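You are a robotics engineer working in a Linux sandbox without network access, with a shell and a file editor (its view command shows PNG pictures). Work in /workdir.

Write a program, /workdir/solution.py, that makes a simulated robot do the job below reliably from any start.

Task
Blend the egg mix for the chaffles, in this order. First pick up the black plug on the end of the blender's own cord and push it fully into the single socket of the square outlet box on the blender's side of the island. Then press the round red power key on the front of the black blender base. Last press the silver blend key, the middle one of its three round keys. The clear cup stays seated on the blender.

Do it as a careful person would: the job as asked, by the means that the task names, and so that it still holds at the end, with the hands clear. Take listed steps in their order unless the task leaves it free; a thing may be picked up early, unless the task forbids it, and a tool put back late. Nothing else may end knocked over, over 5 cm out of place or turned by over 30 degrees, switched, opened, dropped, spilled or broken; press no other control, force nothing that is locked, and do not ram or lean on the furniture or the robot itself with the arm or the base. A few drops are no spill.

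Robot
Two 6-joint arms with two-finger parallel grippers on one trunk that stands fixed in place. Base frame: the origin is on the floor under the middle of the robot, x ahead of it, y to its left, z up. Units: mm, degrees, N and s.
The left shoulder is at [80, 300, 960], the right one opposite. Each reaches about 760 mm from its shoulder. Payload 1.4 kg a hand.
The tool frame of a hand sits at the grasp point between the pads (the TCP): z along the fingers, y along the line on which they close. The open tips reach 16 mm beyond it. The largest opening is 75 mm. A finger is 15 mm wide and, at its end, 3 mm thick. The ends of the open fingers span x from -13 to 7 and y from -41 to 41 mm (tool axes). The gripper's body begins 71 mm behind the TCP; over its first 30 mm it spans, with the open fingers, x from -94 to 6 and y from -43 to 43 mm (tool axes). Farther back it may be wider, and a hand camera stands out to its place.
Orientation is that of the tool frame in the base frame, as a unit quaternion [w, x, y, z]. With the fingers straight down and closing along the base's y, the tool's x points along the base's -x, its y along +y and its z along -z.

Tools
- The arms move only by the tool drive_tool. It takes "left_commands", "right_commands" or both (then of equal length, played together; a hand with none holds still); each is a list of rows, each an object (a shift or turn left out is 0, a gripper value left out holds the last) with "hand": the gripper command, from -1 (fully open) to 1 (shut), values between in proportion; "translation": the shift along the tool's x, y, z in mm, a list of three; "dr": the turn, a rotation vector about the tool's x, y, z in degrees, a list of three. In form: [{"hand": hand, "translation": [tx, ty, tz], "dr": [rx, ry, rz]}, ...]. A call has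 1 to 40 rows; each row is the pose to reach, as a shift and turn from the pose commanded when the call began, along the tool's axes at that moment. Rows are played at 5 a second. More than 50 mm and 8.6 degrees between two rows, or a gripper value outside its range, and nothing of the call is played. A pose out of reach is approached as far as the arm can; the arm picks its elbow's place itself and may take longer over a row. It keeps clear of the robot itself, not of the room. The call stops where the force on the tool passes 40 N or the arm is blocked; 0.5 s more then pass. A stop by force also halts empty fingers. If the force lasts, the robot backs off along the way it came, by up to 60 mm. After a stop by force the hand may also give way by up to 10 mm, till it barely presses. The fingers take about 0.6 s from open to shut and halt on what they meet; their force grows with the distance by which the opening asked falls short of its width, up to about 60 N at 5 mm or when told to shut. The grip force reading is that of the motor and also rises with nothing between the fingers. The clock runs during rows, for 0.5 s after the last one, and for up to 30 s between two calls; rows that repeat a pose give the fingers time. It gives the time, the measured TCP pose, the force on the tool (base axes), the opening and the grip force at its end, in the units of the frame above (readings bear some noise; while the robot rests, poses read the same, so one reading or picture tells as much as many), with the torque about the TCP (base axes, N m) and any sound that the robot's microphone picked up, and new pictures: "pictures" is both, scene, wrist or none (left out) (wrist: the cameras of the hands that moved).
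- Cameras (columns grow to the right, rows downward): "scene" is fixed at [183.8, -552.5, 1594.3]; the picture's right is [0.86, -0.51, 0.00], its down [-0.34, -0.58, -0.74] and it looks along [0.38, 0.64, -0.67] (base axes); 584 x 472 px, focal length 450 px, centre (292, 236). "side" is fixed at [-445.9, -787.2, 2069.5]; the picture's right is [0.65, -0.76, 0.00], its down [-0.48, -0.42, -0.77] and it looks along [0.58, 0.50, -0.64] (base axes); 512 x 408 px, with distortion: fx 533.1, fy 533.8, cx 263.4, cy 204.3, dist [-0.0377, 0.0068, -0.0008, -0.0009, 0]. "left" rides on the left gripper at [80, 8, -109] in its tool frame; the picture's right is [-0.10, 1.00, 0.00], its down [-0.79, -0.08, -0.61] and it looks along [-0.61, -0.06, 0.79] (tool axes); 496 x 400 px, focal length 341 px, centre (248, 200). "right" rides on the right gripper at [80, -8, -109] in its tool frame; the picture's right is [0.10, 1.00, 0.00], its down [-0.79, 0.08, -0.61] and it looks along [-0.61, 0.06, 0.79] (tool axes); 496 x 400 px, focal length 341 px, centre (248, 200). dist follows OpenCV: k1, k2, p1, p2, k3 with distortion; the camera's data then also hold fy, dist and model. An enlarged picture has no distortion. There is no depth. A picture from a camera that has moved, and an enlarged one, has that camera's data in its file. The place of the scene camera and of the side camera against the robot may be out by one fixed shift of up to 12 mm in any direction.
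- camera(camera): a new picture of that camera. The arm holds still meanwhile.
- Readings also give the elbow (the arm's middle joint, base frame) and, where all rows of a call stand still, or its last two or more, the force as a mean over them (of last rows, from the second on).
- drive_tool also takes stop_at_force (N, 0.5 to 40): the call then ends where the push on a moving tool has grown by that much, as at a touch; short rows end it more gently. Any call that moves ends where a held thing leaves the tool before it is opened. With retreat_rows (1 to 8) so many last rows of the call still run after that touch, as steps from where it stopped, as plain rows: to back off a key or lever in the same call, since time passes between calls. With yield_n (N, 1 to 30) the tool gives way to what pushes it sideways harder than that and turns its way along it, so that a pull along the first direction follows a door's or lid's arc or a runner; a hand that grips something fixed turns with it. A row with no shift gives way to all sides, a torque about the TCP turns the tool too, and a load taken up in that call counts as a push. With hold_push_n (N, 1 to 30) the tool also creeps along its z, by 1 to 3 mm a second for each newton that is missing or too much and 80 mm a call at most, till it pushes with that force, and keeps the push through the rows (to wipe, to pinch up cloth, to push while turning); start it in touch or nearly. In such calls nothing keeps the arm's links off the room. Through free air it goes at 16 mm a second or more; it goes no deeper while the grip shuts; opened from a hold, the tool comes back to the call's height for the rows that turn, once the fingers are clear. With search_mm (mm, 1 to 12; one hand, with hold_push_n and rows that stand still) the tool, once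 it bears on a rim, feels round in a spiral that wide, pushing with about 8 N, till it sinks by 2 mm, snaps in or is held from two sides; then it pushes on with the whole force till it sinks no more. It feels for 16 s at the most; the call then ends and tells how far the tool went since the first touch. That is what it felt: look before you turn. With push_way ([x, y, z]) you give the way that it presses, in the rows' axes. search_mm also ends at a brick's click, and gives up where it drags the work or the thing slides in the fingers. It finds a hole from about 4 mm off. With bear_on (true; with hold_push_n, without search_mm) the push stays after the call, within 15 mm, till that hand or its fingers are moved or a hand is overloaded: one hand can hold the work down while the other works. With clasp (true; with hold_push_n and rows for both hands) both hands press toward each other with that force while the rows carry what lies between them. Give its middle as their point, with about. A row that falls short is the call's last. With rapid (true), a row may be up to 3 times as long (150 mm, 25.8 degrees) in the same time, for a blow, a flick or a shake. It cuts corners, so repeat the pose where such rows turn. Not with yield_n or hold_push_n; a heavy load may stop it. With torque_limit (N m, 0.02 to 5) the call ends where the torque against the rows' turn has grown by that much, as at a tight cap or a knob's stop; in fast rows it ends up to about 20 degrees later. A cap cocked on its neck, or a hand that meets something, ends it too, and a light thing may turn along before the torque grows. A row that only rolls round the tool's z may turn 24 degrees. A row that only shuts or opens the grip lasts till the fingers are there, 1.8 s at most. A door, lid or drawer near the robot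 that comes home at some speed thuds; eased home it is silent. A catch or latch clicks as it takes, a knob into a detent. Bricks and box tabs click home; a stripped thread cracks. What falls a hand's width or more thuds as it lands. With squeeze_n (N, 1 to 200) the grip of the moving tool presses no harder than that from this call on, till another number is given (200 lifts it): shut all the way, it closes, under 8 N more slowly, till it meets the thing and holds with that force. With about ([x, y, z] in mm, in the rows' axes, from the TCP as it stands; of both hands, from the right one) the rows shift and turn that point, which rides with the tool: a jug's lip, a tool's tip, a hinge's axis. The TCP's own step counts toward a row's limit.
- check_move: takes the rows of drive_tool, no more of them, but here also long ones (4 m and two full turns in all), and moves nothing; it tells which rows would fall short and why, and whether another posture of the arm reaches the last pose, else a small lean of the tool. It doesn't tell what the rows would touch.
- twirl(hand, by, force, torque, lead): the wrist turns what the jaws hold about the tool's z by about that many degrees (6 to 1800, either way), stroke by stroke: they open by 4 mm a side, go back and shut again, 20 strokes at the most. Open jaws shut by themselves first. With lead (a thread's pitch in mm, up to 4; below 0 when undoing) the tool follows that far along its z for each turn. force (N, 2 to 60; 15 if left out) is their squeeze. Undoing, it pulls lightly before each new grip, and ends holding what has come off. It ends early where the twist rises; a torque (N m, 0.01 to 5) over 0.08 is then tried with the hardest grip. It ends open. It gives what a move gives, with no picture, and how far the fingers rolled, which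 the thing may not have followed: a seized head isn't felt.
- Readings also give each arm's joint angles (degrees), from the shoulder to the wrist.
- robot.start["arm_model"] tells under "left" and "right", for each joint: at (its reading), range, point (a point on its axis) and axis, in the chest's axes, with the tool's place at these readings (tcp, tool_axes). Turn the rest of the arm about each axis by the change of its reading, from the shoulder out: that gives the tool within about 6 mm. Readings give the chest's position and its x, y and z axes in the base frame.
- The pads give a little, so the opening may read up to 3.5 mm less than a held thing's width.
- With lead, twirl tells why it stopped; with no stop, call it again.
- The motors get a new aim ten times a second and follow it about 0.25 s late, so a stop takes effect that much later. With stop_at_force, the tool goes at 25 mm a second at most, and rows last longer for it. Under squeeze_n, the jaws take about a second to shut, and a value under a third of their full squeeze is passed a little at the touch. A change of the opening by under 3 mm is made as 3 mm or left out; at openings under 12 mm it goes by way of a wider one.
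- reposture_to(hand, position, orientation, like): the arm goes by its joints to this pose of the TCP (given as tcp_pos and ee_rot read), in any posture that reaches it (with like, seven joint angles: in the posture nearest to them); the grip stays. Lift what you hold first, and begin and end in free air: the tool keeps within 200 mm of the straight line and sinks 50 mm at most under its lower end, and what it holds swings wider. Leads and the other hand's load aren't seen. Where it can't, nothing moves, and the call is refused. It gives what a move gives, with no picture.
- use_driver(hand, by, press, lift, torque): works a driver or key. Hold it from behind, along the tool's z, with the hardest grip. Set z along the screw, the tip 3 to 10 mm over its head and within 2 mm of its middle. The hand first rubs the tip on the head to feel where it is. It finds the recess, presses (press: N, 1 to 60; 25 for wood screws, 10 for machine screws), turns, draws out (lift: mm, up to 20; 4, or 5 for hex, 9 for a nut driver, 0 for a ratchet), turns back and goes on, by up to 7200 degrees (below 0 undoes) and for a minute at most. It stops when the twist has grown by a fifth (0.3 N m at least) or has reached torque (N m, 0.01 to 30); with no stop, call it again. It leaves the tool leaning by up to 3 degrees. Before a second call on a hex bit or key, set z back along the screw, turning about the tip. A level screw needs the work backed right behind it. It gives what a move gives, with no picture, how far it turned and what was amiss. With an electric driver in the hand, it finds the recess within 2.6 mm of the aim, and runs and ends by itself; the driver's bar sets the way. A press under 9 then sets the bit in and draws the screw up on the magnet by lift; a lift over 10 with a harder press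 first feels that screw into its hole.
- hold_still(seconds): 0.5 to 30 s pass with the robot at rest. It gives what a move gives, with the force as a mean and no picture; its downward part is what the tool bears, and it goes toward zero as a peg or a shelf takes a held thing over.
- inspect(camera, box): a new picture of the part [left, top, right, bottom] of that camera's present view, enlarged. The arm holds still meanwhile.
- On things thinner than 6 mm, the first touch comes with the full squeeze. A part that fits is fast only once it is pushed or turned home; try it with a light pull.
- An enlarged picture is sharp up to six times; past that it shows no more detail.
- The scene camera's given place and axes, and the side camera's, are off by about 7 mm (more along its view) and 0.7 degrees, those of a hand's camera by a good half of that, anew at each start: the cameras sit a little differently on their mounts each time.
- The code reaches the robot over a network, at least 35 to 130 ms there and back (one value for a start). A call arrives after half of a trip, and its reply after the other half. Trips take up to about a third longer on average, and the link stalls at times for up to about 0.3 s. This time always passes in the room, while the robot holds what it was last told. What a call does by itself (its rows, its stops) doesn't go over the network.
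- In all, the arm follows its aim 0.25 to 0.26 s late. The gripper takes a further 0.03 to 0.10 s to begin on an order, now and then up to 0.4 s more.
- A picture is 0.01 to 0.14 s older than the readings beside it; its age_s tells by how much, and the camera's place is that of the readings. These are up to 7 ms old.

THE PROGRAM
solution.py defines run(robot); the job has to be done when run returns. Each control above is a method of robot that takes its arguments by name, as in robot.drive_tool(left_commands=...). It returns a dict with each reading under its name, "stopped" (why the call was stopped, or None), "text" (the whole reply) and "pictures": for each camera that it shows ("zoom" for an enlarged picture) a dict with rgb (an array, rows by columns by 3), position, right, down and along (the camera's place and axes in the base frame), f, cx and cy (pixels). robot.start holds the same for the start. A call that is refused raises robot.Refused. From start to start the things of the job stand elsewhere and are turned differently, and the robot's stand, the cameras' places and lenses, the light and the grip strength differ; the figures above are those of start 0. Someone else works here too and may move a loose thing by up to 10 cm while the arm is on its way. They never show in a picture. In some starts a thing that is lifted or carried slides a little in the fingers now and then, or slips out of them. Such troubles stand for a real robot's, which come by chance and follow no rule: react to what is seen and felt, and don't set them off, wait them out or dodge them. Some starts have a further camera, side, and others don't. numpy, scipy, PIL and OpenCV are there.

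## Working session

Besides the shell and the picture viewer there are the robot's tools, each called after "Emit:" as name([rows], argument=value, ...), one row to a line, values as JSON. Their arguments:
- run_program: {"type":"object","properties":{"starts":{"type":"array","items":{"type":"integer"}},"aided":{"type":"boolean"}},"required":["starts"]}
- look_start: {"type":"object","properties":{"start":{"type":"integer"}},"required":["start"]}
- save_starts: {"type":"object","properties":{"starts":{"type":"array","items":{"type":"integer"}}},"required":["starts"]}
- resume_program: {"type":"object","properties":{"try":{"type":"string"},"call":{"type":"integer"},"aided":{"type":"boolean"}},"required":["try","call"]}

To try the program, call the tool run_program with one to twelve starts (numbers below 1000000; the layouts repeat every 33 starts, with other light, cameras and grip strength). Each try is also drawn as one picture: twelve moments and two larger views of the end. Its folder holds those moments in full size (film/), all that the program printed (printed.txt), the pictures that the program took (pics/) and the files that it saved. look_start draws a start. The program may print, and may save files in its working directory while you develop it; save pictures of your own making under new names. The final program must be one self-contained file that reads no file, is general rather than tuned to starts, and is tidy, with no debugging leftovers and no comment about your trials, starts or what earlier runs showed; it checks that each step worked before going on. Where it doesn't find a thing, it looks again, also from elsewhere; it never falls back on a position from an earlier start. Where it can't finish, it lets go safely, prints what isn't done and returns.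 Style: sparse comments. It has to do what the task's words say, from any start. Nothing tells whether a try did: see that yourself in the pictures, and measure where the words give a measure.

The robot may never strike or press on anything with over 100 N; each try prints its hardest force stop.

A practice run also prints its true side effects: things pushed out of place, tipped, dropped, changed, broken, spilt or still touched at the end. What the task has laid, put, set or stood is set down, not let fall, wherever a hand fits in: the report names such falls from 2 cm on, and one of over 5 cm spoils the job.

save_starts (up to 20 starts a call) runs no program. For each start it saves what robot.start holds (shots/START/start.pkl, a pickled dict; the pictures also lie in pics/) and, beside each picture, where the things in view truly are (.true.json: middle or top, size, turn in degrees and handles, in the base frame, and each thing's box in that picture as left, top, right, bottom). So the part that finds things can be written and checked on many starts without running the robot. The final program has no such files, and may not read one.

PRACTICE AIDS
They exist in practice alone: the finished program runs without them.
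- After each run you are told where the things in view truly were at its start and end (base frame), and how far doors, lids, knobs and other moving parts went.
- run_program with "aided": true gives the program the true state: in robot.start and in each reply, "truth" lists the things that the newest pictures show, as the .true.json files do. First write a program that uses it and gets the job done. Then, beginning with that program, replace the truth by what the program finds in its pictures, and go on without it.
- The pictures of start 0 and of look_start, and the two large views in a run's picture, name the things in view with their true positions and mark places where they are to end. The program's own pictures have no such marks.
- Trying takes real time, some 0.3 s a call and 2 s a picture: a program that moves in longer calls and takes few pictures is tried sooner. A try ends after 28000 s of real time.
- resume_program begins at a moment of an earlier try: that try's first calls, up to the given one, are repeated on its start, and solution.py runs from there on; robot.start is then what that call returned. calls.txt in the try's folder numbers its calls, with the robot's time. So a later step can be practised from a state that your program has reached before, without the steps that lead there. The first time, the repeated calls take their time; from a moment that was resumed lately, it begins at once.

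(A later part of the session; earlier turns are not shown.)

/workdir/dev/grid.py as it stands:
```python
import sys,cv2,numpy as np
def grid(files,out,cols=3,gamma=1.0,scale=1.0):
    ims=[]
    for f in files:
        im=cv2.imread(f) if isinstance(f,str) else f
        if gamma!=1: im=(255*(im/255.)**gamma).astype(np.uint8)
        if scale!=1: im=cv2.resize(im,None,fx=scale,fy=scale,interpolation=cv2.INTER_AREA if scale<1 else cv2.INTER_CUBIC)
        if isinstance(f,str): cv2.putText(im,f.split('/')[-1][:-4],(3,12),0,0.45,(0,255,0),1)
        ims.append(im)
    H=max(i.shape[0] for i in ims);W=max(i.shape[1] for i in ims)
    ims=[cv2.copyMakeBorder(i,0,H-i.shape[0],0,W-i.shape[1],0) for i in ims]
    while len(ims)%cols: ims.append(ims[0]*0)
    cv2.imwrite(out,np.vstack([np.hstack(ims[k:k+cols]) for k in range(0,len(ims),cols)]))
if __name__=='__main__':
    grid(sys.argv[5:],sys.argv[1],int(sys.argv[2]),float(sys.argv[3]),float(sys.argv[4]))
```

```bash
cd /workdir; cat src/ee_plan.py; cat src/d_arm.py
```

```text
# ---------------------------------------------------------------- planning

BEST_SLANT, SLANTS = 58, (44, 72)     # between fingers and pins, for a hold from which the plug can be seated
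PIN_SPAN = 24


def slant(held):
    return np.degrees(np.arctan2(-held[..., 0, 2], -held[..., 2, 2]))


def twist(spin):
    """How far the cord is twisted, in degrees, for a spin as Planner.spun gives it."""
    return 2 * np.degrees(np.arctan2(spin[..., 2], spin[..., 3]))


def room_between(a, A, b, B):
    """The clearance of shape a at pose A from shape b at pose B."""
    return min(b.distance(apply(inv(B) @ A, a.skin)).min(), a.distance(apply(inv(A) @ B, b.skin)).min())


def girth(grasp):
    """How wide the plug is between the fingers of a hand at this pose in its frame."""
    along = apply(grasp, PAD)[2]
    return PIN_SPAN if along < 0 else 9 if along > 34 else 20 if abs(grasp[0, 1]) < 0.7 else 30


def pin_grasps():
    """Poses of a hand, in the plug's frame, with a finger on the outside of each pin."""
    grasps = []
    for half, pitch in itertools.product((0, 180), (0, -25, 25, -50, 50, 75)):
        R = rot(Z * half) @ rot(X * pitch) @ rot(Z * 90)
        fingers = finger_shape(PIN_SPAN).skin @ R.T - R @ PAD
        grasps.append(placed(R, PAD, -Z * (5 + fingers[abs(fingers[:, 1]) < 12, 2].max())))
    return grasps


class Planner:
    """Chooses poses for both hands among the things on the worktop."""

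    def __init__(self, left, right):
        self.left, self.right = left, right
        self.socket = self.blender = None
        self.cord = np.zeros((0, 3))            # points of the cord in the frame of the resting plug
        self.spin = np.array([0, 0, 0, 1.0])

    def spun(self, plugs, spin):
        """The plug's quaternion, from where its cord is untwisted, after the shortest turn from spin.

        The sign keeps count of the way round that the cord is wound.
        """
        untwisted = self.blender[:3, :3] @ rot(Z * 90)
        q = Rotation.from_matrix(untwisted.T @ plugs[..., :3, :3]).as_quat()
        return q * np.sign((q * spin).sum(-1, keepdims=True))

    def clearance(self, T, width=75):
        """The room between a hand at T and the worktop, the blender and the outlet box."""
        points = apply(T, hand_shape(width).skin)
        rooms = [shape.distance(apply(inv(place), points)).min()
                 for shape, place in ((BLENDER, self.blender), (OUTLET, self.socket)) if place is not None]
        return min(rooms + [points[:, 2].min() - WORKTOP])

    @property
    def seat(self):
        """The plug in the socket with its cord bent toward the blender; any other way it gets under the plug."""
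        return self.socket if apply(inv(self.socket), self.blender[:3, 3])[0] > 0 else self.socket @ HALF_TURN

    def seatable(self, held, spin):
        """Whether the left hand can seat the plug when it holds it so, without winding the cord up."""
        along = apply(inv(held), PAD)[..., 2]
        fits = (SLANTS[0] < slant(held)) & (slant(held) < SLANTS[1]) & (abs(held[..., 1, 2]) < 0.3)
        fits &= (12 < along) & (along < 28) & (abs(twist(self.spun(self.seat, spin))) < 180)
        return fits & (self.left.solve(nudged(self.seat, Z * 25) @ inv(held))[1] > 3)

    def grasp(self, plug, near=None):
        """The left hand's pose, in the frame of a resting plug, to grip it."""
        alongs = (WAIST[2],) if plug[2, 2] > 0.6 else (WAIST[2], NECK[2])
        azimuth, tilt, roll, along = combinations(range(-90, 61, 4), range(30, 67, 4), (0, -15, 15, -30, 30), alongs)
        R = pointing(azimuth, tilt, roll)
        faces = np.vstack([plug[:3, :2].T, -plug[:3, :2].T])
        faces = faces[np.argmax(R[:, :, 1] @ faces.T, 1)]
        skew = np.degrees(np.arccos(np.minimum((faces * R[:, :, 1]).sum(1), 1)))
        change = 0 * skew if near is None else norm(turn_of(R @ near[:3, :3].T), axis=1)
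        good = (skew < 36) & (change < 25)
        if not good.any():
            raise Missed('the plug has turned away')
        R, faces, skew, roll, along, change = (part[good] for part in (R, faces, skew, roll, along, change))
        points = apply(plug, np.outer(along, Z))
        hands = placed(R, PAD, np.maximum(points, [-np.inf, -np.inf, WORKTOP + 12]))
        squared = rot(unit(np.cross(faces, R[:, :, 1])) * skew[:, None]) @ plug[:3, :3]
        held = inv(hands) @ pose(points - squared[:, :, 2] * along[:, None], squared)
        spare = np.minimum(self.left.solve(hands)[1], self.left.solve(backed(hands, 75, 20))[1])
        sight = norm(np.cross(plug[:3, 2], unit(apply(hands, self.left.mount[:3, 3]) - points)), axis=1)
        worth = 0.5 * np.minimum(spare, 20) + 25 * np.minimum(sight, 0.7) - 0.3 * along
        worth -= 0.4 * skew + 2 * np.maximum(0, skew - 17) + 0.15 * abs(roll) + 0.5 * change
        # A hold that is not fit for the socket costs one hand-over, or two if the cord is much twisted.
        hand_overs = 0.03 * abs(slant(held) - 30) + 0.15 * np.maximum(0, twist(self.spin) - heading(R[:, :, 2]) - 65)
        worth += np.where(self.seatable(held, self.spin), 30 - 0.4 * abs(slant(held) - BEST_SLANT), -hand_overs)
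        best, chosen = -np.inf, None
        for i in np.argsort(-worth):
            if spare[i] < 2 or worth[i] < best:
                continue
            grasp = inv(plug) @ hands[i]
            total = worth[i] - 1.5 * np.clip(12 - self.room_from_cord(grasp), 0, 16)
            if total > best:
                room = min(self.clearance(backed(hands[i], *way), 56) for way in ((0, 0), (38, 0), (75, 20)))
                if room > 1.5 and total - max(0, 8 - room) > best:
                    best, chosen = total - max(0, 8 - room), grasp
                    info = (*desc(hands[i]), along[i], skew[i], slant(held[i]), girth(chosen), spare[i], room, self.room_from_cord(grasp), sight[i], best)  #DBG
        if chosen is None:
            raise Missed('the plug cannot be gripped where it lies')
        dbg('  grasp az %d tilt %d roll %d at %d skew %d slant %d girth %d spare %d room %d free %d sight %.1f worth %d' % info, 'twist %d' % twist(self.spin))  #DBG
        return chosen

    def room_from_cord(self, grasp):
        """How near the open hand comes to the cord on its way in."""
        points = apply(inv(grasp), self.cord) + np.outer(range(0, 61, 15), Z)[:, None]
        return hand_shape(girth(grasp) + 18).distance(points.reshape(-1, 3)).min(initial=np.inf)

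    def meeting_poses(self):
        """Poses of the right hand for a hand-over beside the blender, and what each is worth."""
        azimuth, tilt, roll = combinations(range(10, 101, 15), (55, 70, 85, 100), range(-100, 101, 20))
        places = apply(self.blender, [(-165, -70, 125), (-175, 0, 125), (-210, -60, 135), (-250, -90, 135)])
        rights = placed(pointing(azimuth, tilt, roll), PAD, places[:, None]).reshape(-1, 4, 4)
        worth = np.minimum(self.right.solve(rights)[1], self.right.solve(backed(rights, 70))[1])
        worth = np.minimum(worth, 25) - np.repeat([0, 0, 6, 14], len(roll))
        rights, worth = rights[worth > 0], worth[worth > 0]
        worth = np.minimum(worth, [self.clearance(T, 48) - 10 for T in rights])
        return rights[worth > 0], worth[worth > 0]

    def meeting(self, rights, worth, pins, grasp):
        """The best pose of the plug for both hands to hold it at once, as (worth, pose)."""
        width = girth(grasp) + 22
        room = room_between(hand_shape(48), pins, hand_shape(width), grasp)
        plugs = rights @ inv(pins)
        lefts = plugs @ grasp
        easy = (worth > -np.inf) & (lefts[:, 0, 2] > 0) & (lefts[:, 2, 2] < 0.4)
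        if room > 1 and easy.any():
            plugs, lefts = plugs[easy], lefts[easy]
            spare = np.minimum(self.left.solve(lefts)[1], self.left.solve(backed(lefts, 70))[1])
            apart = np.degrees(np.arccos(np.clip(pins[:3, 2] @ grasp[:3, 2], -1, 1)))
            total = np.minimum(worth[easy], spare) + min(room, 8) + 0.2 * min(0, apart - 110)
            # The cord should leave away from the right hand, and bend down or toward the blender.
            bend = plugs[:, :3, 0] @ unit(self.blender[:3, 0] - Z)
            total += 10 * plugs[:, :3, 2] @ unit(Y + Z) + 20 * np.minimum(0, bend - 0.45)
            for i in np.argsort(-total):
                if spare[i] > 3 and self.clearance(lefts[i], width) > 15:
                    return total[i], plugs[i]
        return -np.inf, None

    def taking(self, rights, worth, pins, spin):
        """How the left hand can take the plug from the right one: (worth, the plug's pose, the grasp).

        The last of the three holds is only a step toward the first.
        """
        spins = self.spun(rights @ inv(pins), spin)
        plans = []
        for azimuth, twists, bonus in ((0, (-200, 40), 0), (90, (-250, -60), -10), (-90, (-60, 80), -45)):
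            grasp = placed(pointing(azimuth, BEST_SLANT), PAD, WAIST)
            allowed = (spins @ spin > 0.45) & (twists[0] < twist(spins)) & (twist(spins) < twists[1])
            total, plug = self.meeting(rights, np.where(allowed, worth, -np.inf), pins, grasp)
            if plug is not None and (azimuth < 0 or self.seatable(inv(grasp), self.spun(plug, spin))):
                plans.append((total + bonus, plug, grasp))
        return max(plans, key=lambda p: p[0], default=None)

    def giving(self, held):
        """Ways for the left hand to give the plug to the right one, best first: (the plug's pose, the grasp)."""
        rights, worth = self.meeting_poses()
        plans = []
        for pins in pin_grasps():
            excess = np.maximum(0, abs(twist(self.spun(rights @ inv(pins), self.spin))) - 200)
            total, plug = self.meeting(rights, worth - 0.5 * excess, pins, inv(held))
            back = self.taking(rights, worth, pins, self.spun(plug, self.spin)) if plug is not None else None
            if back is not None:
                plans.append((total + back[0] - 0.04 * gap(plug, back[1])[1] + 80 * pins[2, 2], plug, pins))
        return [plan[1:] for plan in sorted(plans, key=lambda p: -p[0])]

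    def laying(self, arm):
        """The pose in which a hand lays the plug on the worktop beside the blender."""
        R = pointing(*combinations(range(-75, 91, 15), range(30, 71, 10), range(-90, 91, 30)))
        turns = R @ arm.held[:3, :3]
        heights = turns[:, 2] @ PLUG.middle - (turns[:, 2] @ PLUG.corners.T).min(1)
        hands = placed(R, apply(arm.held, PLUG.middle), apply(self.blender, [-160, -10, 1]) + np.outer(heights, Z))
        spare = np.minimum(arm.solve(hands)[1], arm.solve(backed(hands, 60, 15))[1])
        for i in np.argsort(heights + 0.1 * norm(offset(arm.pose, hands)[:, 3:], axis=1)):
            for up in (0, 5, 10):
                if spare[i] > 2 and self.clearance(nudged(hands[i], Z * up), 56) > 2:
                    return nudged(hands[i], Z * up)
        return arm.pose
# -------------------------------------------------------------------- arms

JOINTS = [0, 1, 3, 4, 5, 6]
STIFFNESS = np.array([80, 80, 80, 10, 10, 10.0])     # N m per radian
JOINT_MARGINS = [[0, 0], [0, 0], [14, 0], [4, -4], [4, -4], [0, 0]]
OPEN, SHUT = -1.0, 1.0


class Failed(Exception):
    """The job cannot go on."""


class Missed(Failed):
    """The plug is not where or as it should be; another go may help."""


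def between(A, B, step, turn):
    d = offset(A, B)
    count = max(1, int(np.ceil(max(norm(d[:3]) / step, norm(d[3:]) / turn))))
    return [nudged(A, d[:3] * i / count, d[3:] * i / count) for i in range(1, count + 1)]


def opening(width):
    return 1 - width / 37.5


class Arm:
    """One arm and its camera. pose is the reading, corrected by what the camera has seen."""

    def __init__(self, robot, side):
        self.robot, self.side = robot, side
        model, chest = robot.start['arm_model'][side], np.array(robot.start['chest position'])
        self.rest, self.range, self.points, self.axes = (
            np.array(model[k], float)[JOINTS] for k in ('at', 'range', 'point', 'axis'))
        self.points, self.axes = self.points + chest, unit(self.axes)
        self.home = pose(model['tcp'] + chest, Rotation.from_matrix(np.transpose(model['tool_axes'])).as_matrix())
        self.bias = np.eye(4)
        self.held = None            # the plug's pose in this hand
        self.heard = ''
        self.read(robot.start)
        self.aim = self.reading
        picture = robot.start['pictures'][side]
        self.size = np.array(picture['rgb'].shape[1::-1])
        self.f = picture['f']
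        self.mount = self.given_mount = inv(self.reading) @ frame_of(picture)
        self.calibrated = self.calibrate(View(picture))

    @property
    def pose(self):
        return self.reading @ self.bias

    def read(self, reply):
        w, *xyz = reply[self.side + '_ee_rot']
        self.reading = pose(reply[self.side + '_tcp_pos'], Rotation.from_quat([*xyz, w]).as_matrix())
        self.joints = np.array(reply[self.side + '_joint angles'])[JOINTS]
        self.width = reply[self.side + '_grip_width']
        self.heard += reply.get('heard') or ''

    def calibrate(self, view):
        """Find how the camera sits on its mount from the fingers that it shows."""
        fingers, view.hiders = finger_shape(self.width), []
        score, hand = locate(view, fingers, around(view, self.pose, (-12, -6, 0, 6, 12)), 12, (4, 0.1), 3)
        if score > 0.7:
            self.mount = inv(hand) @ view.frame
        dbg('calib', self.side, score, offset(self.pose, hand))  #DBG
        return score > 0.7

    def correct(self, seen, true, sigma):
        """Correct the reading so that a thing seen at one pose comes to lie at its true one."""
        J = np.eye(6)
        J[:3, 3:] = np.radians(np.cross(np.eye(3), seen[:3, 3] - self.pose[:3, 3])).T
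        usual = np.array([3, 3, 6, 3, 3, 3.0])
        A = np.vstack([J / np.array(sigma)[:, None], np.diag(1 / usual)])
        d = np.linalg.lstsq(A, np.r_[offset(seen, true) / sigma, np.zeros(6)], rcond=None)[0]
        change = nudged(self.pose, d[:3], d[3:]) @ inv(self.pose)
        self.bias = inv(self.reading) @ change @ self.pose
        return change

    def forward(self, joints):
        """The tool's pose and its Jacobian (mm and degrees per degree)."""
        turns = rot((joints - self.rest)[..., None] * self.axes)
        steps = pose(self.points - (turns @ self.points[..., None])[..., 0], turns)
        links = np.stack(list(itertools.accumulate(np.moveaxis(steps, -3, 0), np.matmul)), -3)
        T = links[..., -1, :, :] @ self.home @ self.bias
        points, axes = ((links[..., :3, :3] @ v[..., None])[..., 0] for v in (self.points, self.axes))
        levers = T[..., None, :3, 3] - points - links[..., :3, 3]
        return T, np.concatenate([np.radians(np.cross(axes, levers)), axes], -1).swapaxes(-1, -2)

    def solve(self, goals):
        """Joint angles for one pose or many, and by how many degrees they keep off their limits."""
        joints, scale = np.broadcast_to(self.rest, np.shape(goals)[:-2] + (6,)), np.repeat([1, 3.5], 3)
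        for _ in range(14):
            T, J = self.forward(joints)
            error, J = offset(T, goals) * scale, J * scale[:, None]
            JT = J.swapaxes(-1, -2)
            step = (JT @ np.linalg.solve(J @ JT + 0.01 * np.eye(6), error[..., None]))[..., 0]
            joints = np.clip(joints + step / np.maximum(1, abs(step).max(-1, keepdims=True) / 30), *self.range.T)
        low, high = (self.range + JOINT_MARGINS).T
        return joints, np.where(norm(error, axis=-1) < 0.3, np.minimum(joints - low, high - joints).min(-1), -100)

    def raised(self, T, height):
        """A pose in reach over T, as near to a height as can be; the hand may turn a little for it."""
        rise, pitch, yaw = combinations(np.linspace(0, max(0, height - T[2, 3]), 9), (0, 8, 16, 24), (0, -15, 15, -30, 30))
        pitched = nudged(T, turn=np.outer(pitch, unit(np.cross(T[:3, 2], Z))))
        poses = nudged(pitched, np.outer(rise, Z), np.outer(yaw, Z))
        return poses[np.argmax(rise - 1.5 * pitch - 1.5 * abs(yaw) - 1e3 * (self.solve(poses)[1] < 4))]

    def path(self, A, B, step, turn):
        """Poses from A to B: straight where the arm can follow, else nearer to the way that its joints take."""
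        line = np.array(between(A, B, step, turn))
        arc = self.forward(np.linspace(*self.solve(np.array([A, B]))[0], len(line) + 1)[1:])[0]
        ways = [line] if gap(A, B)[1] < 45 else []
        ways += [pose((line + part * (arc - line))[:, :3, 3], arc[:, :3, :3]) for part in (0, 0.3, 0.6, 1)]
        way = next((way for way in ways if self.solve(way)[1].min() > -3), ways[0])
        return [*way[:-1], B]

    def play(self, poses, grip=None, **options):
        """Drive through commanded poses."""
        poses = [self.aim] + [T @ inv(self.bias) for T in poses]
        poses = [T for A, B in zip(poses, poses[1:]) for T in between(A, B, 48, 8.3)]
        for first in range(0, len(poses), 40):
            aims = poses[first:first + 40]
            rows = [dict(translation=T[:3, 3].tolist(), dr=turn_of(T).tolist()) for T in inv(self.aim) @ aims]
            if grip is not None:
                rows[0]['hand'] = grip
            reply = self.robot.drive_tool(**{self.side + '_commands': rows}, **options)
            self.read(reply)
            self.aim = self.reading if reply['stopped'] or gap(self.reading, aims[-1])[0] > 30 else aims[-1]
            if gap(self.reading, aims[-1])[0] > 22 and not reply['stopped']: dbg('SHORT', self.side, offset(self.reading, aims[-1]), self.joints, desc(aims[-1]), self.solve(aims @ self.bias)[1].round(), {k: v for k, v in reply.items() if not k.startswith(('left', 'right', 'chest', 'text', 'truth', 'pict', 'clock')) and v})  #DBG
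            if reply['stopped']:
                dbg('STOP', self.side, reply['stopped'])  #DBG
                break

    def move(self, *goals, step=35, turn=7, **options):
        """Go by the poses, making up for the way the hand now lags behind its command."""
        lag = offset(self.pose, self.aim @ self.bias)
        poses = [T for A, B in zip((self.pose, *goals), goals) for T in self.path(A, B, step, turn)]
        self.play([nudged(T, lag[:3], lag[3:]) for T in poses + poses[-1:]], **options)

    def settle(self, goal, within=2.0, **options):
        for _ in range(3):
            self.move(goal, **options)
            if gap(self.pose, goal)[0] < within:
                break

    def grip(self, command):
        self.play([self.aim @ self.bias] * 3, command)

    def pushing(self, T, force, at):
        """The pose to command so that the soft arm stands at T while the point `at` pushes with force."""
        joints = self.solve(T)[0]
        here, J = self.forward(joints)
        torque = (np.degrees(J[:3]).T @ force + J[3:].T @ np.cross(at - T[:3, 3], force)) / 1000
        return self.forward(joints + np.degrees(torque / STIFFNESS))[0] @ inv(here) @ T

    def hiders(self, margin=1.0):
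        return [(finger_shape(self.width, margin), self.pose), (PALM, self.pose)]

    def view(self, picture):
        self.reading = frame_of(picture) @ inv(self.given_mount)
        return View(picture, self.pose @ self.mount, self.hiders())

    def look(self, box=None):
        if box is None:
            return self.view(self.robot.camera(camera=self.side)['pictures'][self.side])
        return self.view(self.robot.inspect(camera=self.side, box=[int(round(n)) for n in box])['pictures']['zoom'])

    def zoom(self, at, size):
        """An enlarged picture about a place, size mm high."""
        x, y, z = apply(inv(self.pose @ self.mount), at)
        z = max(z, 30)
        half = np.clip(size * self.f / z / self.size[1], 1 / 6, 1) * self.size / 2
        middle = np.clip(np.array([x, y]) * self.f / z + self.size / 2, half, self.size - half)
        return self.look(np.r_[middle - half, middle + half])

    def lookouts(self, at, azimuth, dip, distance):
        """Poses in reach that show a place clear of the fingers, the nearest to the wish first."""
        changes = itertools.product((0, -10, 10, -20, 20), (0, -5, -10, -15), (0, 30, 60, 100, 150))
        for turn, flatter, farther in sorted(changes, key=lambda c: abs(c[0]) / 7 - c[1] / 5 + c[2] / 40):
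            eye = at - rot(Z * (azimuth + turn)) @ rot(Y * (dip + flatter)) @ X * (distance + farther)
            R = pointing(azimuth + turn, 66 - dip - flatter)
            T = pose(eye - R @ self.mount[:3, 3], R)
            if self.solve(T)[1] > 3:
                yield T
```

```bash
cd /workdir; cat dev/sm.sh; for s in 0 6 12 18 28; do echo == $s; grep -E "press|display|pushed|MISSED|FAILED" runs/025_start$s/dbg.txt | cut -c1-170; done
```

```text
#!/bin/bash
# sm.sh run start [from] [count]
grep -E "miss|MISSED|FAILED|give|take|shut|held|grasp|STOP|SHORT|pushed|entered|press" /workdir/runs/$1_start$2/dbg.txt | cut -c1-150 | sed 's/az roll skew slant girth spare room free worth//; s/   */ /g' | awk '{ if ($1=="miss") printf "%s", $2$3" "$4" "$5; else print "\n"$0 }' | grep -v '^$' | tail -n +${3:-1} | head -${4:-40}
== 0
MISSED the plug went out of sight
MISSED the plug went out of sight
pushed 28  5.7
pushed 31 snap 0.32
209s  press 6  [-0.0, -0.0, -0.0]
display 0.0 0.0 False
215s  press 8 click [-0.0, -0.0, -0.0]
display 0.0 0.37 True
222s  press 6 click [-0.0, -0.0, -0.0]
display 0.38 0.36 True
== 6
pushed 28 snap 0.13
106s  press 6  [-0.0, -0.0, -0.0]
display 0.0 0.0 False
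118s  press 8  [-0.0, -0.0, -0.0]
display 0.0 0.37 True
126s  press 6 click [-0.0, -0.0, -0.0]
display 0.37 0.38 True
== 12
pushed 28 snap nan
144s  press 6 click [-0.0, -0.0, -0.0]
display 0.0 0.37 True
152s  press 6 click [-0.0, -0.0, -0.0]
display 0.37 0.37 True
== 18
pushed 28 snap -0.1
157s  press 6  [-0.0, -0.0, -0.0]
display 0.0 0.0 False
172s  press 8 click [-0.0, -0.0, -0.0]
display 0.0 0.36 True
179s  press 6 click [-0.0, -0.0, -0.0]
display 0.36 0.36 False
186s  press 8 click, click [-0.0, -0.0, -0.0]
display 0.36 0.36 True
== 28
MISSED the plug went out of sight
MISSED the plug slipped out of the fingers
pushed 28  4.04
pushed 31 snap -0.11
229s  press 6 click [-0.0, -0.0, -0.0]
display 0.0 0.0 False
235s  press 8 click, click [-0.0, -0.0, -0.0]
display 0.0 0.35 True
243s  press 6 click [-0.0, -0.0, -0.0]
display 0.35 0.35 True
```

```bash
cd /workdir; dev/sm.sh 025 2 | cut -c1-200 | head -120
```

```text
 grasp az -30 tilt 46 roll 0 at 19 skew 4 slant 49 girth 30 spare 52 room 32 free 12 sight 1.0 worth 19 twist 8
 grasp az -30 tilt 46 roll 0 at 19 skew 4 slant 50 girth 30 spare 51 room 28 free 12 sight 1.0 worth 18 twist 6
[-1.8-8.2 76.3] 
 grasp az -30 tilt 46 roll 0 at 19 skew 4 slant 49 girth 30 spare 51 room 28 free 12 sight 1.0 worth 19 twist 6
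[-1.9-2. 37.1] [-2.21. 15.6] [-5.8-0.4 13. ]
SHORT left [ -8.3 1.1 -39.5 6.4 10.4 -0.1] [25.2 58.9 19.6 57.9 88.2 -4. ] [-27. 32. 4.] [-100. -100.] {}
SHORT left [ -6.5 2.3 -25.7 3.7 6.2 -0.1] [25.1 58.5 21.3 56.8 88. -3.8] [-27. 36. 2.] [ -0. 3. -100. -100.] {}
MISSED the plug went out of sight
 grasp az -26 tilt 50 roll 0 at 19 skew 3 slant 96 girth 30 spare 57 room 10 free 23 sight 0.7 worth 18 twist 14
 grasp az -26 tilt 50 roll 0 at 19 skew 3 slant 96 girth 30 spare 55 room 8 free 23 sight 0.8 worth 18 twist 13
[12.14.3 88.3] 
 grasp az -26 tilt 50 roll 0 at 19 skew 2 slant 97 girth 30 spare 55 room 9 free 23 sight 0.7 worth 18 twist 13
[4.2 4.7 37.9][2.3 0.7 12.9][-1.5-0.5 -3. ]
94s shut 29.6 | true [615. 47. 939.] -116.0 45
 held [ 0.6 -3.5 17.9] 98.05 [ 1. -0. -0.1] twist 11.85
 give L [-43. 79. -98.] R [ 40. 85. 100.] cord [ 0.8 0.6 -0.1] hook [-0.2 0.1 -1. ] [-163. -58. 124.] 4
 held [ 0.6 -3.4 17.7] 96.46 [ 1. -0. -0.1] twist 2.66
[12.6-1.9 94.7] [0.6 -5. 35.[-3.90.4 13.7] [-0.91.3 -0.5] 
118s shut 22.2 | true [ 565. 53. 1019.] -18.0 98
 held [ 0.2 1.3 -11.9] -179.88 [-1. -0. 0.] twist 17.4
 take L [ -70. 76. -105.] R [55. 85. 20.] cord [ 0.6 0.8 -0.1] hook [ 0.8 -0.6 -0.3] [-166. -58. 125.] 20
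 held [ -0. 1.4 -11.8] -179.73 [-1. 0. 0.] twist -63.47
MISSED the plug went out of sight
 take L [ -69. 76. -105.] R [55. 85. 20.] cord [ 0.6 0.8 -0.1] hook [ 0.8 -0.6 -0.3] [-166. -58. 125.] 20
 held [ -0. 1.3 -11.7] -179.79 [-1. 0. 0.] twist -63.65
MISSED the plug went out of sight
 take L [ -69. 76. -105.] R [55. 85. 20.] cord [ 0.6 0.8 -0.1] hook [ 0.8 -0.6 -0.3] [-166. -58. 125.] 20
 held [ 0. 1.4 -11.8] -179.7 [-1. 0. 0.] twist -63.79
MISSED the plug went out of sight
 take L [ -70. 76. -105.] R [55. 85. 20.] cord [ 0.6 0.8 -0.1] hook [ 0.8 -0.6 -0.3] [-166. -58. 125.] 20
 held [ -0. 1.3 -11.7] -179.84 [-1. 0. 0.] twist -63.85
MISSED the plug went out of sight
 take L [ -70. 76. -105.] R [55. 85. 20.] cord [ 0.6 0.8 -0.1] hook [ 0.8 -0.6 -0.3] [-166. -58. 125.] 20
 held [ 0. 1.4 -11.8] -179.79 [-1. 0. 0.] twist -64.27
MISSED the plug went out of sight
 take L [ -70. 76. -105.] R [55. 85. 20.] cord [ 0.6 0.8 -0.1] hook [ 0.8 -0.6 -0.3] [-166. -58. 125.] 20
 held [ -0. 1.4 -11.8] -179.8 [-1. -0. 0.] twist -64.01
MISSED the plug went out of sight
FAILED the plug is not in the socket: the plug went out of sight
SHORT right [ -9.8 -2.4 -21.4 -1.8 3.1 -0. ] [31.1 34.2 84.8 -0.2 77.2 -6.1] [46. 59. 2.] [70. 70.] {}
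```

```bash
cd /workdir; ls runs/025_start18 runs/025_start18/film | head -40; cat runs/025_start18/printed.txt | tail -5; tail -32 runs/025_start18/calls.txt | cut -c1-220; tail -30 runs/025_start18/dbg.txt | cut -c1-200
```

```text
runs/025_start18:
calls.txt
dbg.txt
film
film.png
kept.pkl
pics
printed.txt
shots.png
solution.py

runs/025_start18/film:
00_0s.png
01_12s.png
02_32s.png
03_43s.png
04_64s.png
05_75s.png
06_98s.png
07_111s.png
08_133s.png
09_150s.png
10_179s.png
11_190s.png
122 162.1 s drive_tool
123 162.2 s inspect
124 163.2 s drive_tool
125 164.2 s drive_tool
126 164.3 s inspect
127 165.3 s drive_tool
128 166.3 s drive_tool
129 166.3 s inspect
130 167.3 s drive_tool
131 168.3 s drive_tool
132 169.3 s drive_tool
133 171.8 s drive_tool
134 172.8 s drive_tool
135 172.8 s inspect
136 173.0 s inspect
137 174.3 s drive_tool
138 174.3 s inspect
139 175.5 s drive_tool
140 176.5 s drive_tool
141 176.5 s inspect
142 179.2 s drive_tool
143 180.4 s drive_tool
144 180.4 s inspect
145 181.7 s drive_tool
146 181.8 s inspect
147 182.8 s drive_tool
148 183.8 s drive_tool
149 183.8 s inspect
150 186.5 s drive_tool
151 187.7 s drive_tool
152 187.7 s inspect
153 190.4 s drive_tool
133s #33 both out 0.78 rel [ 0.2 -0.3 -0.1] yaw 1.3 lean [-0.4  0.5] | true [0.  0.  0.5] 135.0 0
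pushed 28 snap -0.1
panel 0.97 [ 680.2 -141.1 1015. ] [ -0.9   0.9 -41. ]
145s  panel 0.95 [ 0.7 -2.3 -1.3  0.9 -0.1 -0.2] [-36.2   4.2  77.2] 
146s  panel 0.87 [ 0.5 -1.6  1.  -0.   0.1  0.6] [-42.9  -6.2  27.6] 
148s  panel 0.86 [-0.2  0.3 -0.6 -0.  -0.   0.1] [-35.1   2.8   9.4] 
151s  panel 0.86 [-0.  -0.4  0.6  0.  -0.1 -0.1] [-35.    3.5   8.8] 
154s  panel 0.87 [ 0.1 -0.2 -0.1  0.   0.  -0. ] [-35.9  -0.6   7.6] 
157s  press 6  [-0.0, -0.0, -0.0]
158s  panel 0.95 [ 0.7 -2.3  0.1  0.   0.1 -0.6] [-36.7   0.4  72. ] 
display 0.0 0.0 False
159s  panel 0.91 [-0.2  2.6 -0.9 -0.  -0.   0.3] [-38.8   3.9  39.5] 
162s  panel 0.87 [-0.3 -0.   0.4 -0.1  0.   0.5] [-34.7   1.4   7.5] 
164s  panel 0.87 [ 0.6 -2.1  0.1  0.  -0.  -0.3] [-38.6   1.5   8.9] 
166s  panel 0.86 [ 0.3 -0.9  0.1  0.   0.1 -0.1] [-36.9   2.4   9. ] 
172s  press 8 click [-0.0, -0.0, -0.0]
173s  panel 0.95 [ 0.1  0.6  0.6  0.1  0.  -0.4] [-35.9  -2.2  73. ] 
display 0.0 0.36 True
173s  panel 0.95 [-0.  -0.1 -0.  -0.   0.1  0.1] [-36.1  -2.2  72.8] 
174s  panel 0.87 [-1.5  2.2 -0.2 -0.8  0.7 -0.3] [ 1.   6.4 40.2] 
176s  panel 0.83 [ 1.9 -1.2 -0.2  0.1 -0.3 -0.2] [-1.9  0.4  8.7] 
179s  press 6 click [-0.0, -0.0, -0.0]
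180s  panel 0.95 [-1.2  2.9 -0.   0.7 -0.6  0.3] [-31.6   8.9  78.1] 
display 0.36 0.36 False
182s  panel 0.87 [ 0.4 -0.3  0.5 -0.5  0.4 -0.3] [-4.   3.5 36.9] 
184s  panel 0.86 [ 0.7 -0.9 -0.1 -0.1  0.   0.1] [-1.   0.9  8.1] 
186s  press 8 click, click [-0.0, -0.0, -0.0]
188s  panel 0.95 [-1.2  1.6  0.7  0.6 -0.4  0.5] [-32.7  -2.7  75.9] 
display 0.36 0.36 True
cpu 38.51 real 533.31 heard [(131.8, 'snap'), (171.8, 'click'), (179.2, 'click'), (186.5, 'click, click')]
```

```bash
cd /workdir; cat dev/devsol.py; cat dev/sh.py; cat src/e_find.py; cat src/cc_things.py
```

```text
import sys; sys.path.insert(0,'/workdir/dev')
import core
run=core.main
# sh.py run:start:i,j,k-l ...   montage of kept views
import sys; sys.path.insert(0,'/workdir/dev')
from core import *
from grid import grid
ims=[]; k=.62; cols=6
for a in sys.argv[1:]:
    if a.startswith('k='): k=float(a[2:]); cols=int(1860/(496*k)); continue
    r,n,idx=a.split(':'); K=[x for x in pickle.load(open(f'/workdir/runs/{r}_start{n}/kept.pkl','rb')) if 'plug' in x]
    for part in idx.split(','):
        lo,_,hi=part.partition('-')
        for i in range(int(lo),int(hi or lo)+1):
            if i>=len(K): break
            x=K[i]; v=fat(x['view']); v.hiders=[]
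            items=[(PLUG,x['plug'])] if not x['items'] else list(zip([PLUG,SOCKET] if len(x['items'])==2 else [SOCKET if x['tag'].startswith('sock') else PANEL],x['items']))
            im=draw(v,items,k=k)[::-1,::-1].copy(); cv2.putText(im,f"{n}#{i} {x['tag'][:18]}",(2,12),0,.42,(0,255,255),1); ims.append(im)
grid(ims,'/workdir/view/a.png',cols)
# ----------------------------------------------------------------- finding

def find_socket(arm):
    """Look for the socket from where the hand stands; its level top also corrects the hand's pose."""
    for guess in white_squares(arm.look()):
        view = arm.zoom(guess[:3, 3], 150)
        turns = [nudged(guess, turn=Z * (quarter + t)) for quarter in range(0, 360, 90) for t in (-5, 0, 5)]
        poses = [P for T in turns for P in around(view, T, (-25, -12, 0, 12, 25))]
        score, seen = locate(view, SOCKET, poses, 16, tries=8)
        seen = max((fit([view], SOCKET, seen @ pose(R=rot(Z * t)), (3, 2), blur=(0.7, 0.4, 0.2))[0] for t in range(0, 360, 90)),
                   key=lambda T: quality(view, SOCKET, T))
        dbg('socket', score, quality(view, SOCKET, seen), seen[:3, 3], turn_of(seen))  #DBG
        if quality(view, SOCKET, seen) > 0.55:
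            return set_level(arm, seen, np.eye(3), PLATE_HEIGHT, 0.5)


def find_panel(arm):
    """Look for the three keys from where the hand stands."""
    for place in red_discs(arm.look()):
        facing = heading(place - (arm.pose @ arm.mount)[:3, 3]) - 90
        view = arm.zoom(place + level(facing) * 30 + Z * 15, 150)
        place = min(red_discs(view), key=lambda p: norm(p - place), default=place)
        turns = [pose(place, rot(Z * (facing + t)) @ PANEL_SLOPE) @ pose(X * 36) for t in range(-60, 61, 10)]
        poses = [P for T in turns for P in around(view, T, range(-30, 31, 10))]
        score, seen = locate(view, PANEL, poses, 12, (15, 5), tries=8)
        dbg('panel', score, seen[:3, 3], turn_of(seen @ pose(R=PANEL_SLOPE.T)))  #DBG
        if score > 0.75:
            return set_level(arm, seen, PANEL_SLOPE, KEY_HEIGHT, 1.5)


def set_level(arm, seen, slope, height, doubt):
    """Correct the hand's pose by a thing that stands on the worktop, and give that thing's pose."""
    def ideal(T):
        return pose([*T[:2, 3], WORKTOP + height], rot(Z * heading(T[:3, 0])) @ slope)

    return ideal(arm.correct(seen, ideal(seen), [1e3, 1e3, 3, doubt, doubt, 1e3]) @ seen)


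def side_on(view, T):
    """1 where the plug is seen from its side, 0 where from an end."""
    return norm(np.cross(T[..., :3, 2], unit(T[..., :3, 3] - view.eye)), axis=-1)


def plug_guesses(view, middle, blender):
    """The likeliest resting poses of the plug near a place on the worktop."""
    ranked = []
    pitch = 36 * view.f / norm(middle - view.eye)
    for pixel in itertools.product(*(np.arange(pitch / 2, n, pitch) for n in view.size)):
        place = view.on_level(pixel, WORKTOP + 25)
        if norm(place - middle) < 260 and BLENDER.distance(apply(inv(blender), [place]))[0] > -15:
            poses = nudged(resting_poses(), place - Z * 25)
            scores, poses = scan(view, PLUG, poses[side_on(view, poses) > 0.6], 19, 1.5)
            ranked += [(scores[i], poses[i]) for i in np.argsort(-scores)[:3]]
    fits = [fit([view], PLUG, T, (15, 8))[0] for _, T in sorted(ranked, key=lambda r: -r[0])[:16]]
    return [(likeness(view, PLUG, T), T) for T in fits if side_on(view, T) > 0.5]


def follow(view, shape, T, span=10, trust=(8, 4), enough=0.75, judge=quality):
    """Fit a shape that is expected near T; gives (score, pose)."""
    near = fit([view], shape, T, trust)[0]
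    found = [(judge(view, shape, near) if gap(T, near)[1] < 3 * trust[1] else 0.0, near)]
    if found[0][0] < enough:
        poses = around(view, T, (-span, 0, span), (trust[1], 2 * trust[1]))
        found.append(locate(view, shape, poses, span, trust, judge=judge))
    return max(found, key=lambda f: f[0])


def cord_evidence(view, points, ways):
    """How much a picture looks like the cord at these points, running these ways."""
    maps = view.evidence(1, PLUG.contrast)
    sideways = np.cross(ways, unit(points - view.eye))
    pixels = view.project(points)
    across = view.project(points + unit(sideways)) - pixels
    kind = np.round(np.arctan2(across[:, 1], across[:, 0]) * 8 / np.pi).astype(int) % 8
    shifts = np.add.outer([-3, 3, 0], [0, -1.3, 1.3])[..., None, None]
    u, v = np.moveaxis(np.clip((pixels + across * shifts).round().astype(int), 0, view.size - 1), -1, 0)
    a, b = maps[kind, v[:2], u[:2]] / 100
    strength = (a + b + 2 * np.minimum(a, b)) / 4 + 0.003 * maps[8, v[2], u[2]] - [[0], [0.04], [0.04]]
    sure = view.shows(points) * np.minimum(1, 1.5 * norm(sideways, axis=1))
    return 0.25 + (strength.max(0) - 0.25) * sure


def trace_cord(views, plugs, count=26, step=6):
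    """Follow the cord from the plug, which each view sees at its own pose.

    Gives points in the plug's frame, and the evidence for each.
    """
    bends = np.array([(x, y, 0) for x in range(-24, 25, 6) for y in range(-24, 25, 6) if np.hypot(x, y) < 26])
    change = norm(bends - bends[:, None], axis=2)
    cost = 0.05 * (norm(bends, axis=1) / 24) ** 2 + 0.02 * (change / 6) ** 2
    options, turns = np.argsort(change, 1)[:, :13], rot(bends)
    paths, axes, scores, last = np.array([[[0, 0, 48, 1.0]]]), np.eye(3)[None], np.zeros(1), np.array([len(bends) // 2])
    for _ in range(count):
        parent, bend = np.repeat(np.arange(len(paths)), 13), options[last].ravel()
        axes = axes[parent] @ turns[bend]
        ways = axes[:, :, 2]
        ends = paths[parent, -1, :3] + step * ways
        seen = np.mean([[cord_evidence(view, apply(T, ends - ways * back), ways @ T[:3, :3].T) for back in (1, 4)]
                        for view, T in zip(views, plugs)], 1)
        gain = (seen.mean(0) + seen.min(0)) / 2
        scores = scores[parent] + gain - cost[last[parent], bend]
        order = np.argsort(-scores)
        best = order[np.sort(np.unique(np.c_[ends / 2.5, ways * 5][order].round(), axis=0, return_index=True)[1])[:500]]
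        paths = np.concatenate([paths[parent[best]], np.c_[ends, gain][best, None]], 1)
        axes, scores, last = axes[best], scores[best], bend[best]
    return paths[0, 1:, :3], paths[0, 1:, 3]


def match_plug(views, guess):
    """Fit the plug near a guess in the views of two hands, whose poses agree only roughly.

    Gives how well it matches, and its pose as each view sees it.
    """
    found = [locate(view, PLUG, around(view, guess, (-20, 0, 20), (6,)), 28, (10, 5), judge=likeness) for view in views]
    best = max(found, key=lambda f: f[0])[1]
    own = [T if gap(T, best)[0] < 22 else follow(view, PLUG, best, 10, judge=likeness)[1]
           for view, (_, T) in zip(views, found)]
    own = fit(views, PLUG, best, (30, 15), [(7, 2.5)] * len(views), own, blur=(1.2, 0.7, 0.4))[1]
    return [likeness(view, PLUG, T) for view, T in zip(views, own)], own


def read_display(view, panel):
    """Which parts of the blender's display are lit."""
    x, y = np.meshgrid(np.arange(-20.5, 20.5, 0.33), np.arange(25.3, 41.3, 0.33))
    pixels = view.project(apply(panel, np.stack([x, y, np.full_like(x, -4)], -1))).astype(np.float32)
    shade = cv2.remap(view.rgb, pixels, None, cv2.INTER_LINEAR).mean(2)
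    dark, bright = np.percentile(shade, (15, 90))
    return (shade > dark + max(50, 0.6 * (bright - dark))).astype(np.uint8)


def display_differs(a, b):
    near = np.ones((5, 5), np.uint8)
    return (a > cv2.dilate(b, near)).mean() + (b > cv2.dilate(a, near)).mean() > 0.012


# ------------------------------------------------------------------ things

def plug_shape():
    """Origin: the middle of the face that bears the pins. z: toward the cord. x: the way the cord bends."""
    pieces = [loft((0, 15, 9, 4.4), (1, 16, 10, 5.4), (7.6, 16, 10, 5.4), (13.7, 13.5, 9.9, 4.9)),
              loft((13.7, 13.5, 9.9, 4.9), (27.9, 14, 10.2, 5.4), (36, 6.6, 7, 5)),
              loft((36, 6, 6, 6), (48, 3.9, 3.9, 3.9))]
    for side in (-1, 1):
        pieces.append(loft((0, 2.4, 2.4, 2.4), (-17, 2.4, 2.4, 2.4), (-19, 1.2, 1.2, 1.2), at=(9.5 * side, 0), steps=4))
        pieces.append(loft((0, 0.75, 3.2, 0), (-12, 0.75, 3.2, 0), at=(6.35 * side, 0), steps=1))
    return Shape(pieces, step=1.0)


def socket_shape():
    """Origin: the middle of the plate's top. x: from slot to slot. y: toward the earth hole."""
    arc = np.linspace(0, np.pi / 2, 5)
    top = [(2.5 * np.sin(t) - 3, 39.5 + r, 39.5 + r, r) for t, r in zip(arc, 2.5 * np.cos(arc))]
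    marks = [oblong(6.35, 0, 1.15, 4.45), oblong(-6.35, 0, 1.15, 3.45), circle(0, 11.9, 2.5),
             circle(0, 0, 17.8), circle(0, 0, 17.3)[:, ::-1]]
    for y in (-30, 30):
        marks += [circle(0, y, 3), oblong(0, y, 2.8, 0.4)]
    groove = np.array([[(36, -40.5, -8.4), (-36, -40.5, -8.4)]])
    marks = [(np.vstack(marks), Z)] + [(groove @ R.T, -R[:, 1]) for R in rot(np.outer(range(0, 360, 90), Z))]
    return Shape([loft((-45, 42, 42, 2.5), *top, steps=4)], marks, 1.2, 0.004, light=True, floor=-6)


def panel_shape():
    """Origin: the face of the middle key. x: to the right. z: out of the panel."""
    keys = [loft((-4, 10.7, 10.7, 10.7), (0, 10.7, 10.7, 10.7), at=(x, 0), steps=7) for x in (-36, 0, 36)]
    marks = [oblong(0, 33.3, 21.8, 9.3), oblong(0, 18.3, 54.4, 45.4), oblong(0, 18.3, 53.6, 44.6)]
    return Shape(keys, [(np.vstack(marks) - Z * 4, Z)], 1.5, 0.004)


def finger_shape(width, margin=0):
    """Both fingers in the tool frame."""
    sections = [(16, -3.5, 5.3, 2), (-12.5, -25.9, 6, 7.5), (-53, -49, 7, 24), (-72, -55, 7, 28)]
    pieces = []
    for side in (-1, 1):
        rings = [[(x, side * (width / 2 + y), z + margin) for x, thick in ((back - margin, 2), (front + margin, t))
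                  for y in (-margin, thick + margin)] for z, back, front, t in sections]
        pieces += [np.vstack(rings[:2]), np.vstack(rings[1:])]
    return Shape(pieces, step=1.0, contrast=0.003, floor=-40)


@functools.lru_cache
def hand_shape(width):
    """Fingers, palm, wrist and camera in the tool frame."""
    wrist = loft((-90, 34, 34, 34), (-210, 38, 38, 38), at=(-44, 0), steps=3)
    camera = apply(pose([84, 0, -116], rot(Y * -37.6)), loft((-14, 14, 21, 0), (14, 14, 21, 0), steps=1))
    bar = loft((-122, 48, 13, 0), (-108, 48, 13, 0), at=(36, 0), steps=1)
    palm = loft((-52, 49, width / 2 + 24, 0), (-100, 49, 50, 0), at=(-43, 0), steps=1)
    return Shape(finger_shape(width).pieces + [palm, wrist, camera, bar])


@functools.lru_cache
def resting_poses():
    """The plug on its pins, leaning and lying, at every turn, over the origin."""
    turns = [rot(Z * turn) for turn in range(0, 180, 15)]
    for lean, spin in itertools.product((23, 45, 68, 92), (0, 45, 90, 135)):
        count = int(24 * np.sin(np.radians(lean)) ** 0.5)
        turns += [rot(Z * turn * 360 / count) @ rot(X * lean) @ rot(Z * spin) for turn in range(count)]
    R = np.array(turns)
    return pose(np.c_[-R[:, :2] @ PLUG.middle, -(R[:, 2] @ PLUG.corners.T).min(1)], R)


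PLUG, SOCKET, PANEL = plug_shape(), socket_shape(), panel_shape()
PALM = Shape([loft((-62, 52, 50, 5), (-150, 52, 50, 5), at=(-43, 0))])
BLENDER = Shape([loft((0, 93, 114, 20), (212, 76, 80, 20)), loft((212, 55, 55, 55), (380, 55, 55, 55), at=(0, 20))])
OUTLET = Shape([loft((-45, 56, 56, 8), (8, 56, 56, 8))])      # the socket's box, with room to spare
WORKTOP = 914
PLATE_HEIGHT, KEY_HEIGHT = 45, 103        # above the worktop
PANEL_SLOPE = rot(X * 66.4)
BASE_BEHIND_KEYS = 94
PIN_TIPS, WAIST, NECK = -19 * Z, 19 * Z, 45 * Z       # in the plug's frame
HALF_TURN = pose(R=rot(Z * 180))
PAD, FINGERTIP = np.array([-1, 0, 9.0]), np.array([1, 0, 16.0])
```

```bash
cd /workdir; grep -nE "#[0-9]+ " runs/025_start2/dbg.txt | cut -c1-190 | head -50; cd dev; python sh.py k=.62 025:2:0-23
```

```text
12:37s #0 guess 0.78 0.80 1.46 x9 at [598.   57.5 951. ] yaw 58 tilt 5 | true [597.  56. 947.] -122.0 5
13:37s #1 guess 0.78 0.74 1.46 x9 at [596.4  64.1 942.8] yaw 58 tilt 7 | true [597.  56. 947.] -122.0 5
15:50s #2 see left 0.86 0.86 off [-4.8 -8.8  8.3 -1.8  1.9 -1.6] at [593.6  49.2 959.2] yaw 56 tilt 4 | true [597.  56. 947.] -122.0 5
18:54s #3 see left 0.89 0.89 off [ 0.4 -1.7 -0.9 -0.5 -0.4 -0.8] at [593.9  47.6 946.8] yaw 55 tilt 4 | true [597.  56. 947.] -122.0 5
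21:55s #4 see left 0.90 0.90 off [ 0.4  0.  -0.1  0.3  0.6 -0.2] at [594.4  47.5 947.5] yaw 55 tilt 4 | true [597.  56. 947.] -122.0 5
23:58s #5 see left 0.59 0.47 off [ 8.9 -5.3 -3.8  7.7 11.1  0.8] at [606.1  40.4 943.1] yaw 56 tilt 18 | true [614.  47. 939.] -116.0 45
27:62s #6 see left 0.37 0.37 off [ 5.2 -0.  -5.4 13.5  5.6 -2.2] at [612.4  37.1 936.2] yaw 52 tilt 31 | true [614.  47. 939.] -116.0 45
29:72s #7 guess 0.79 0.79 1.41 x9 at [608.1  34.5 935. ] yaw 63 tilt 47 | true [614.  47. 939.] -116.0 45
30:72s #8 guess 0.79 0.83 1.41 x9 at [616.5  57.2 935.8] yaw 64 tilt 45 | true [614.  47. 939.] -116.0 45
32:84s #9 see left 0.87 0.87 off [ 5.   2.2  6.  -1.  -0.6 -0.9] at [612.9  36.7 941.1] yaw 62 tilt 46 | true [614.  47. 939.] -116.0 45
35:88s #10 see left 0.89 0.84 off [ 1.2  3.2 -1.   0.5  1.1  0.2] at [614.3  39.9 937.3] yaw 62 tilt 47 | true [614.  47. 939.] -116.0 45
38:89s #11 see left 0.88 0.82 off [-0.   0.5 -0.4 -1.4 -0.5 -0.9] at [614.1  40.5 937.7] yaw 61 tilt 46 | true [614.  47. 939.] -116.0 45
40:92s #12 see left 0.84 0.75 off [ 0.4 -0.4  0.3  0.5 -1.   1.3] at [614.5  40.2 938.2] yaw 62 tilt 46 | true [614.  47. 939.] -116.0 45
43:97s #13 see left 0.85 0.75 off [-0.7  1.6  2.6  3.  -0.6 -2.7] at [ 612.9   41.5 1010.5] yaw 60 tilt 47 | true [ 613.   48. 1010.] -116.0 45
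46:104s #14 see left 0.86 0.73 off [ 0.6 -1.4 -0.1  0.6  0.7  1.4] at [ 554.    32.6 1037.7] yaw 156 tilt 95 | true [ 566.   52. 1020.] -19.0 98
48:110s #15 see right 0.89 0.62 off [ 5.9  7.  -1.3  4.9  3.6 15.6] at [ 555.6   62.5 1033.4] yaw 160 tilt 96 | true [ 566.   53. 1020.] -19.0 98
50:112s #16 see right 0.89 0.70 off [ 2.   1.  -0.4  0.5  0.2  0.5] at [ 554.4   59.1 1032.7] yaw 159 tilt 96 | true [ 566.   53. 1020.] -18.0 98
52:114s #17 see right 0.86 0.73 off [ 1.   0.4 -0.2  0.6  0.8  0.3] at [ 555.7   58.5 1032.3] yaw 160 tilt 96 | true [ 566.   53. 1020.] -18.0 98
54:117s #18 see right 0.87 0.69 off [ 1.2  0.4 -0.3  0.   0.6  0.6] at [ 557.    58.1 1032.2] yaw 161 tilt 96 | true [ 566.   53. 1020.] -18.0 98
57:122s #19 see right 0.88 0.70 off [ 1.1 -0.5  1.5  0.2 -0.4  0.2] at [ 557.2   58.2 1031.8] yaw 160 tilt 96 | true [ 565.   53. 1019.] -18.0 98
60:127s #20 see right 0.91 0.65 off [ 0.2  0.6  1.2 -0.1  0.3  0.3] at [ 548.9   39.6 1039. ] yaw -36 tilt 96 | true [ 555.   36. 1033.] 142.0 96
62:129s #21 see left 0.45 0.45 off [-1.8 -1.7  1.7 -3.7  2.2 -6.7] at [ 543.6   50.3 1062.8] yaw -41 tilt 103 | true [ 555.   36. 1033.] 142.0 96
65:135s #22 see right 0.92 0.67 off [ 0.2  0.8  1.5 -0.1 -0.1  0.1] at [ 548.    38.3 1036.8] yaw -36 tilt 95 | true [ 553.   36. 1031.] 142.0 96
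67:136s #23 see left 0.43 0.43 off [ -0.3   4.9  -2.9   1.3  -1.1 -11. ] at [ 553.4   41.7 1053.6] yaw -45 tilt 97 | true [ 553.   36. 1031.] 142.0 96
70:142s #24 see right 0.92 0.67 off [ 0.4  0.9  1.4 -0.2  0.   0. ] at [ 548.3   38.  1037.5] yaw -36 tilt 95 | true [ 553.   36. 1032.] 143.0 96
72:143s #25 see left 0.44 0.44 off [ 0.6 -0.3 -0.4  0.9  0.7  0.5] at [ 544.6   51.7 1060.3] yaw -35 tilt 98 | true [ 553.   36. 1032.] 143.0 96
75:149s #26 see right 0.93 0.68 off [ 0.1  0.8  1.2 -0.  -0.1  0.1] at [ 548.2   37.9 1037.4] yaw -36 tilt 95 | true [ 553.   36. 1032.] 142.0 96
77:150s #27 see left 0.46 0.46 off [-0.7  0.1  0.6 -0.4  2.  -1.6] at [ 542.4   52.2 1061.7] yaw -35 tilt 99 | true [ 554.   35. 1032.] 142.0 96
80:156s #28 see right 0.92 0.68 off [ 0.3  0.6  1.5 -0.2  0.   0. ] at [ 549.    37.6 1037.5] yaw -37 tilt 95 | true [ 554.   35. 1032.] 142.0 96
82:157s #29 see left 0.43 0.43 off [ 6.7 -4.2 -2.6  1.   1.4 -0.9] at [ 552.2   46.7 1058. ] yaw -40 tilt 100 | true [ 554.   35. 1032.] 142.0 96
85:163s #30 see right 0.92 0.69 off [ 0.2  0.7  1.5 -0.1 -0.1  0.2] at [ 549.2   37.7 1039.2] yaw -37 tilt 95 | true [ 554.   35. 1034.] 142.0 95
87:164s #31 see left 0.43 0.43 off [ 2.5 -2.5 -1.2 -1.3  0.  -3.7] at [ 549.7   47.5 1060.1] yaw -41 tilt 100 | true [ 554.   35. 1034.] 142.0 95
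```

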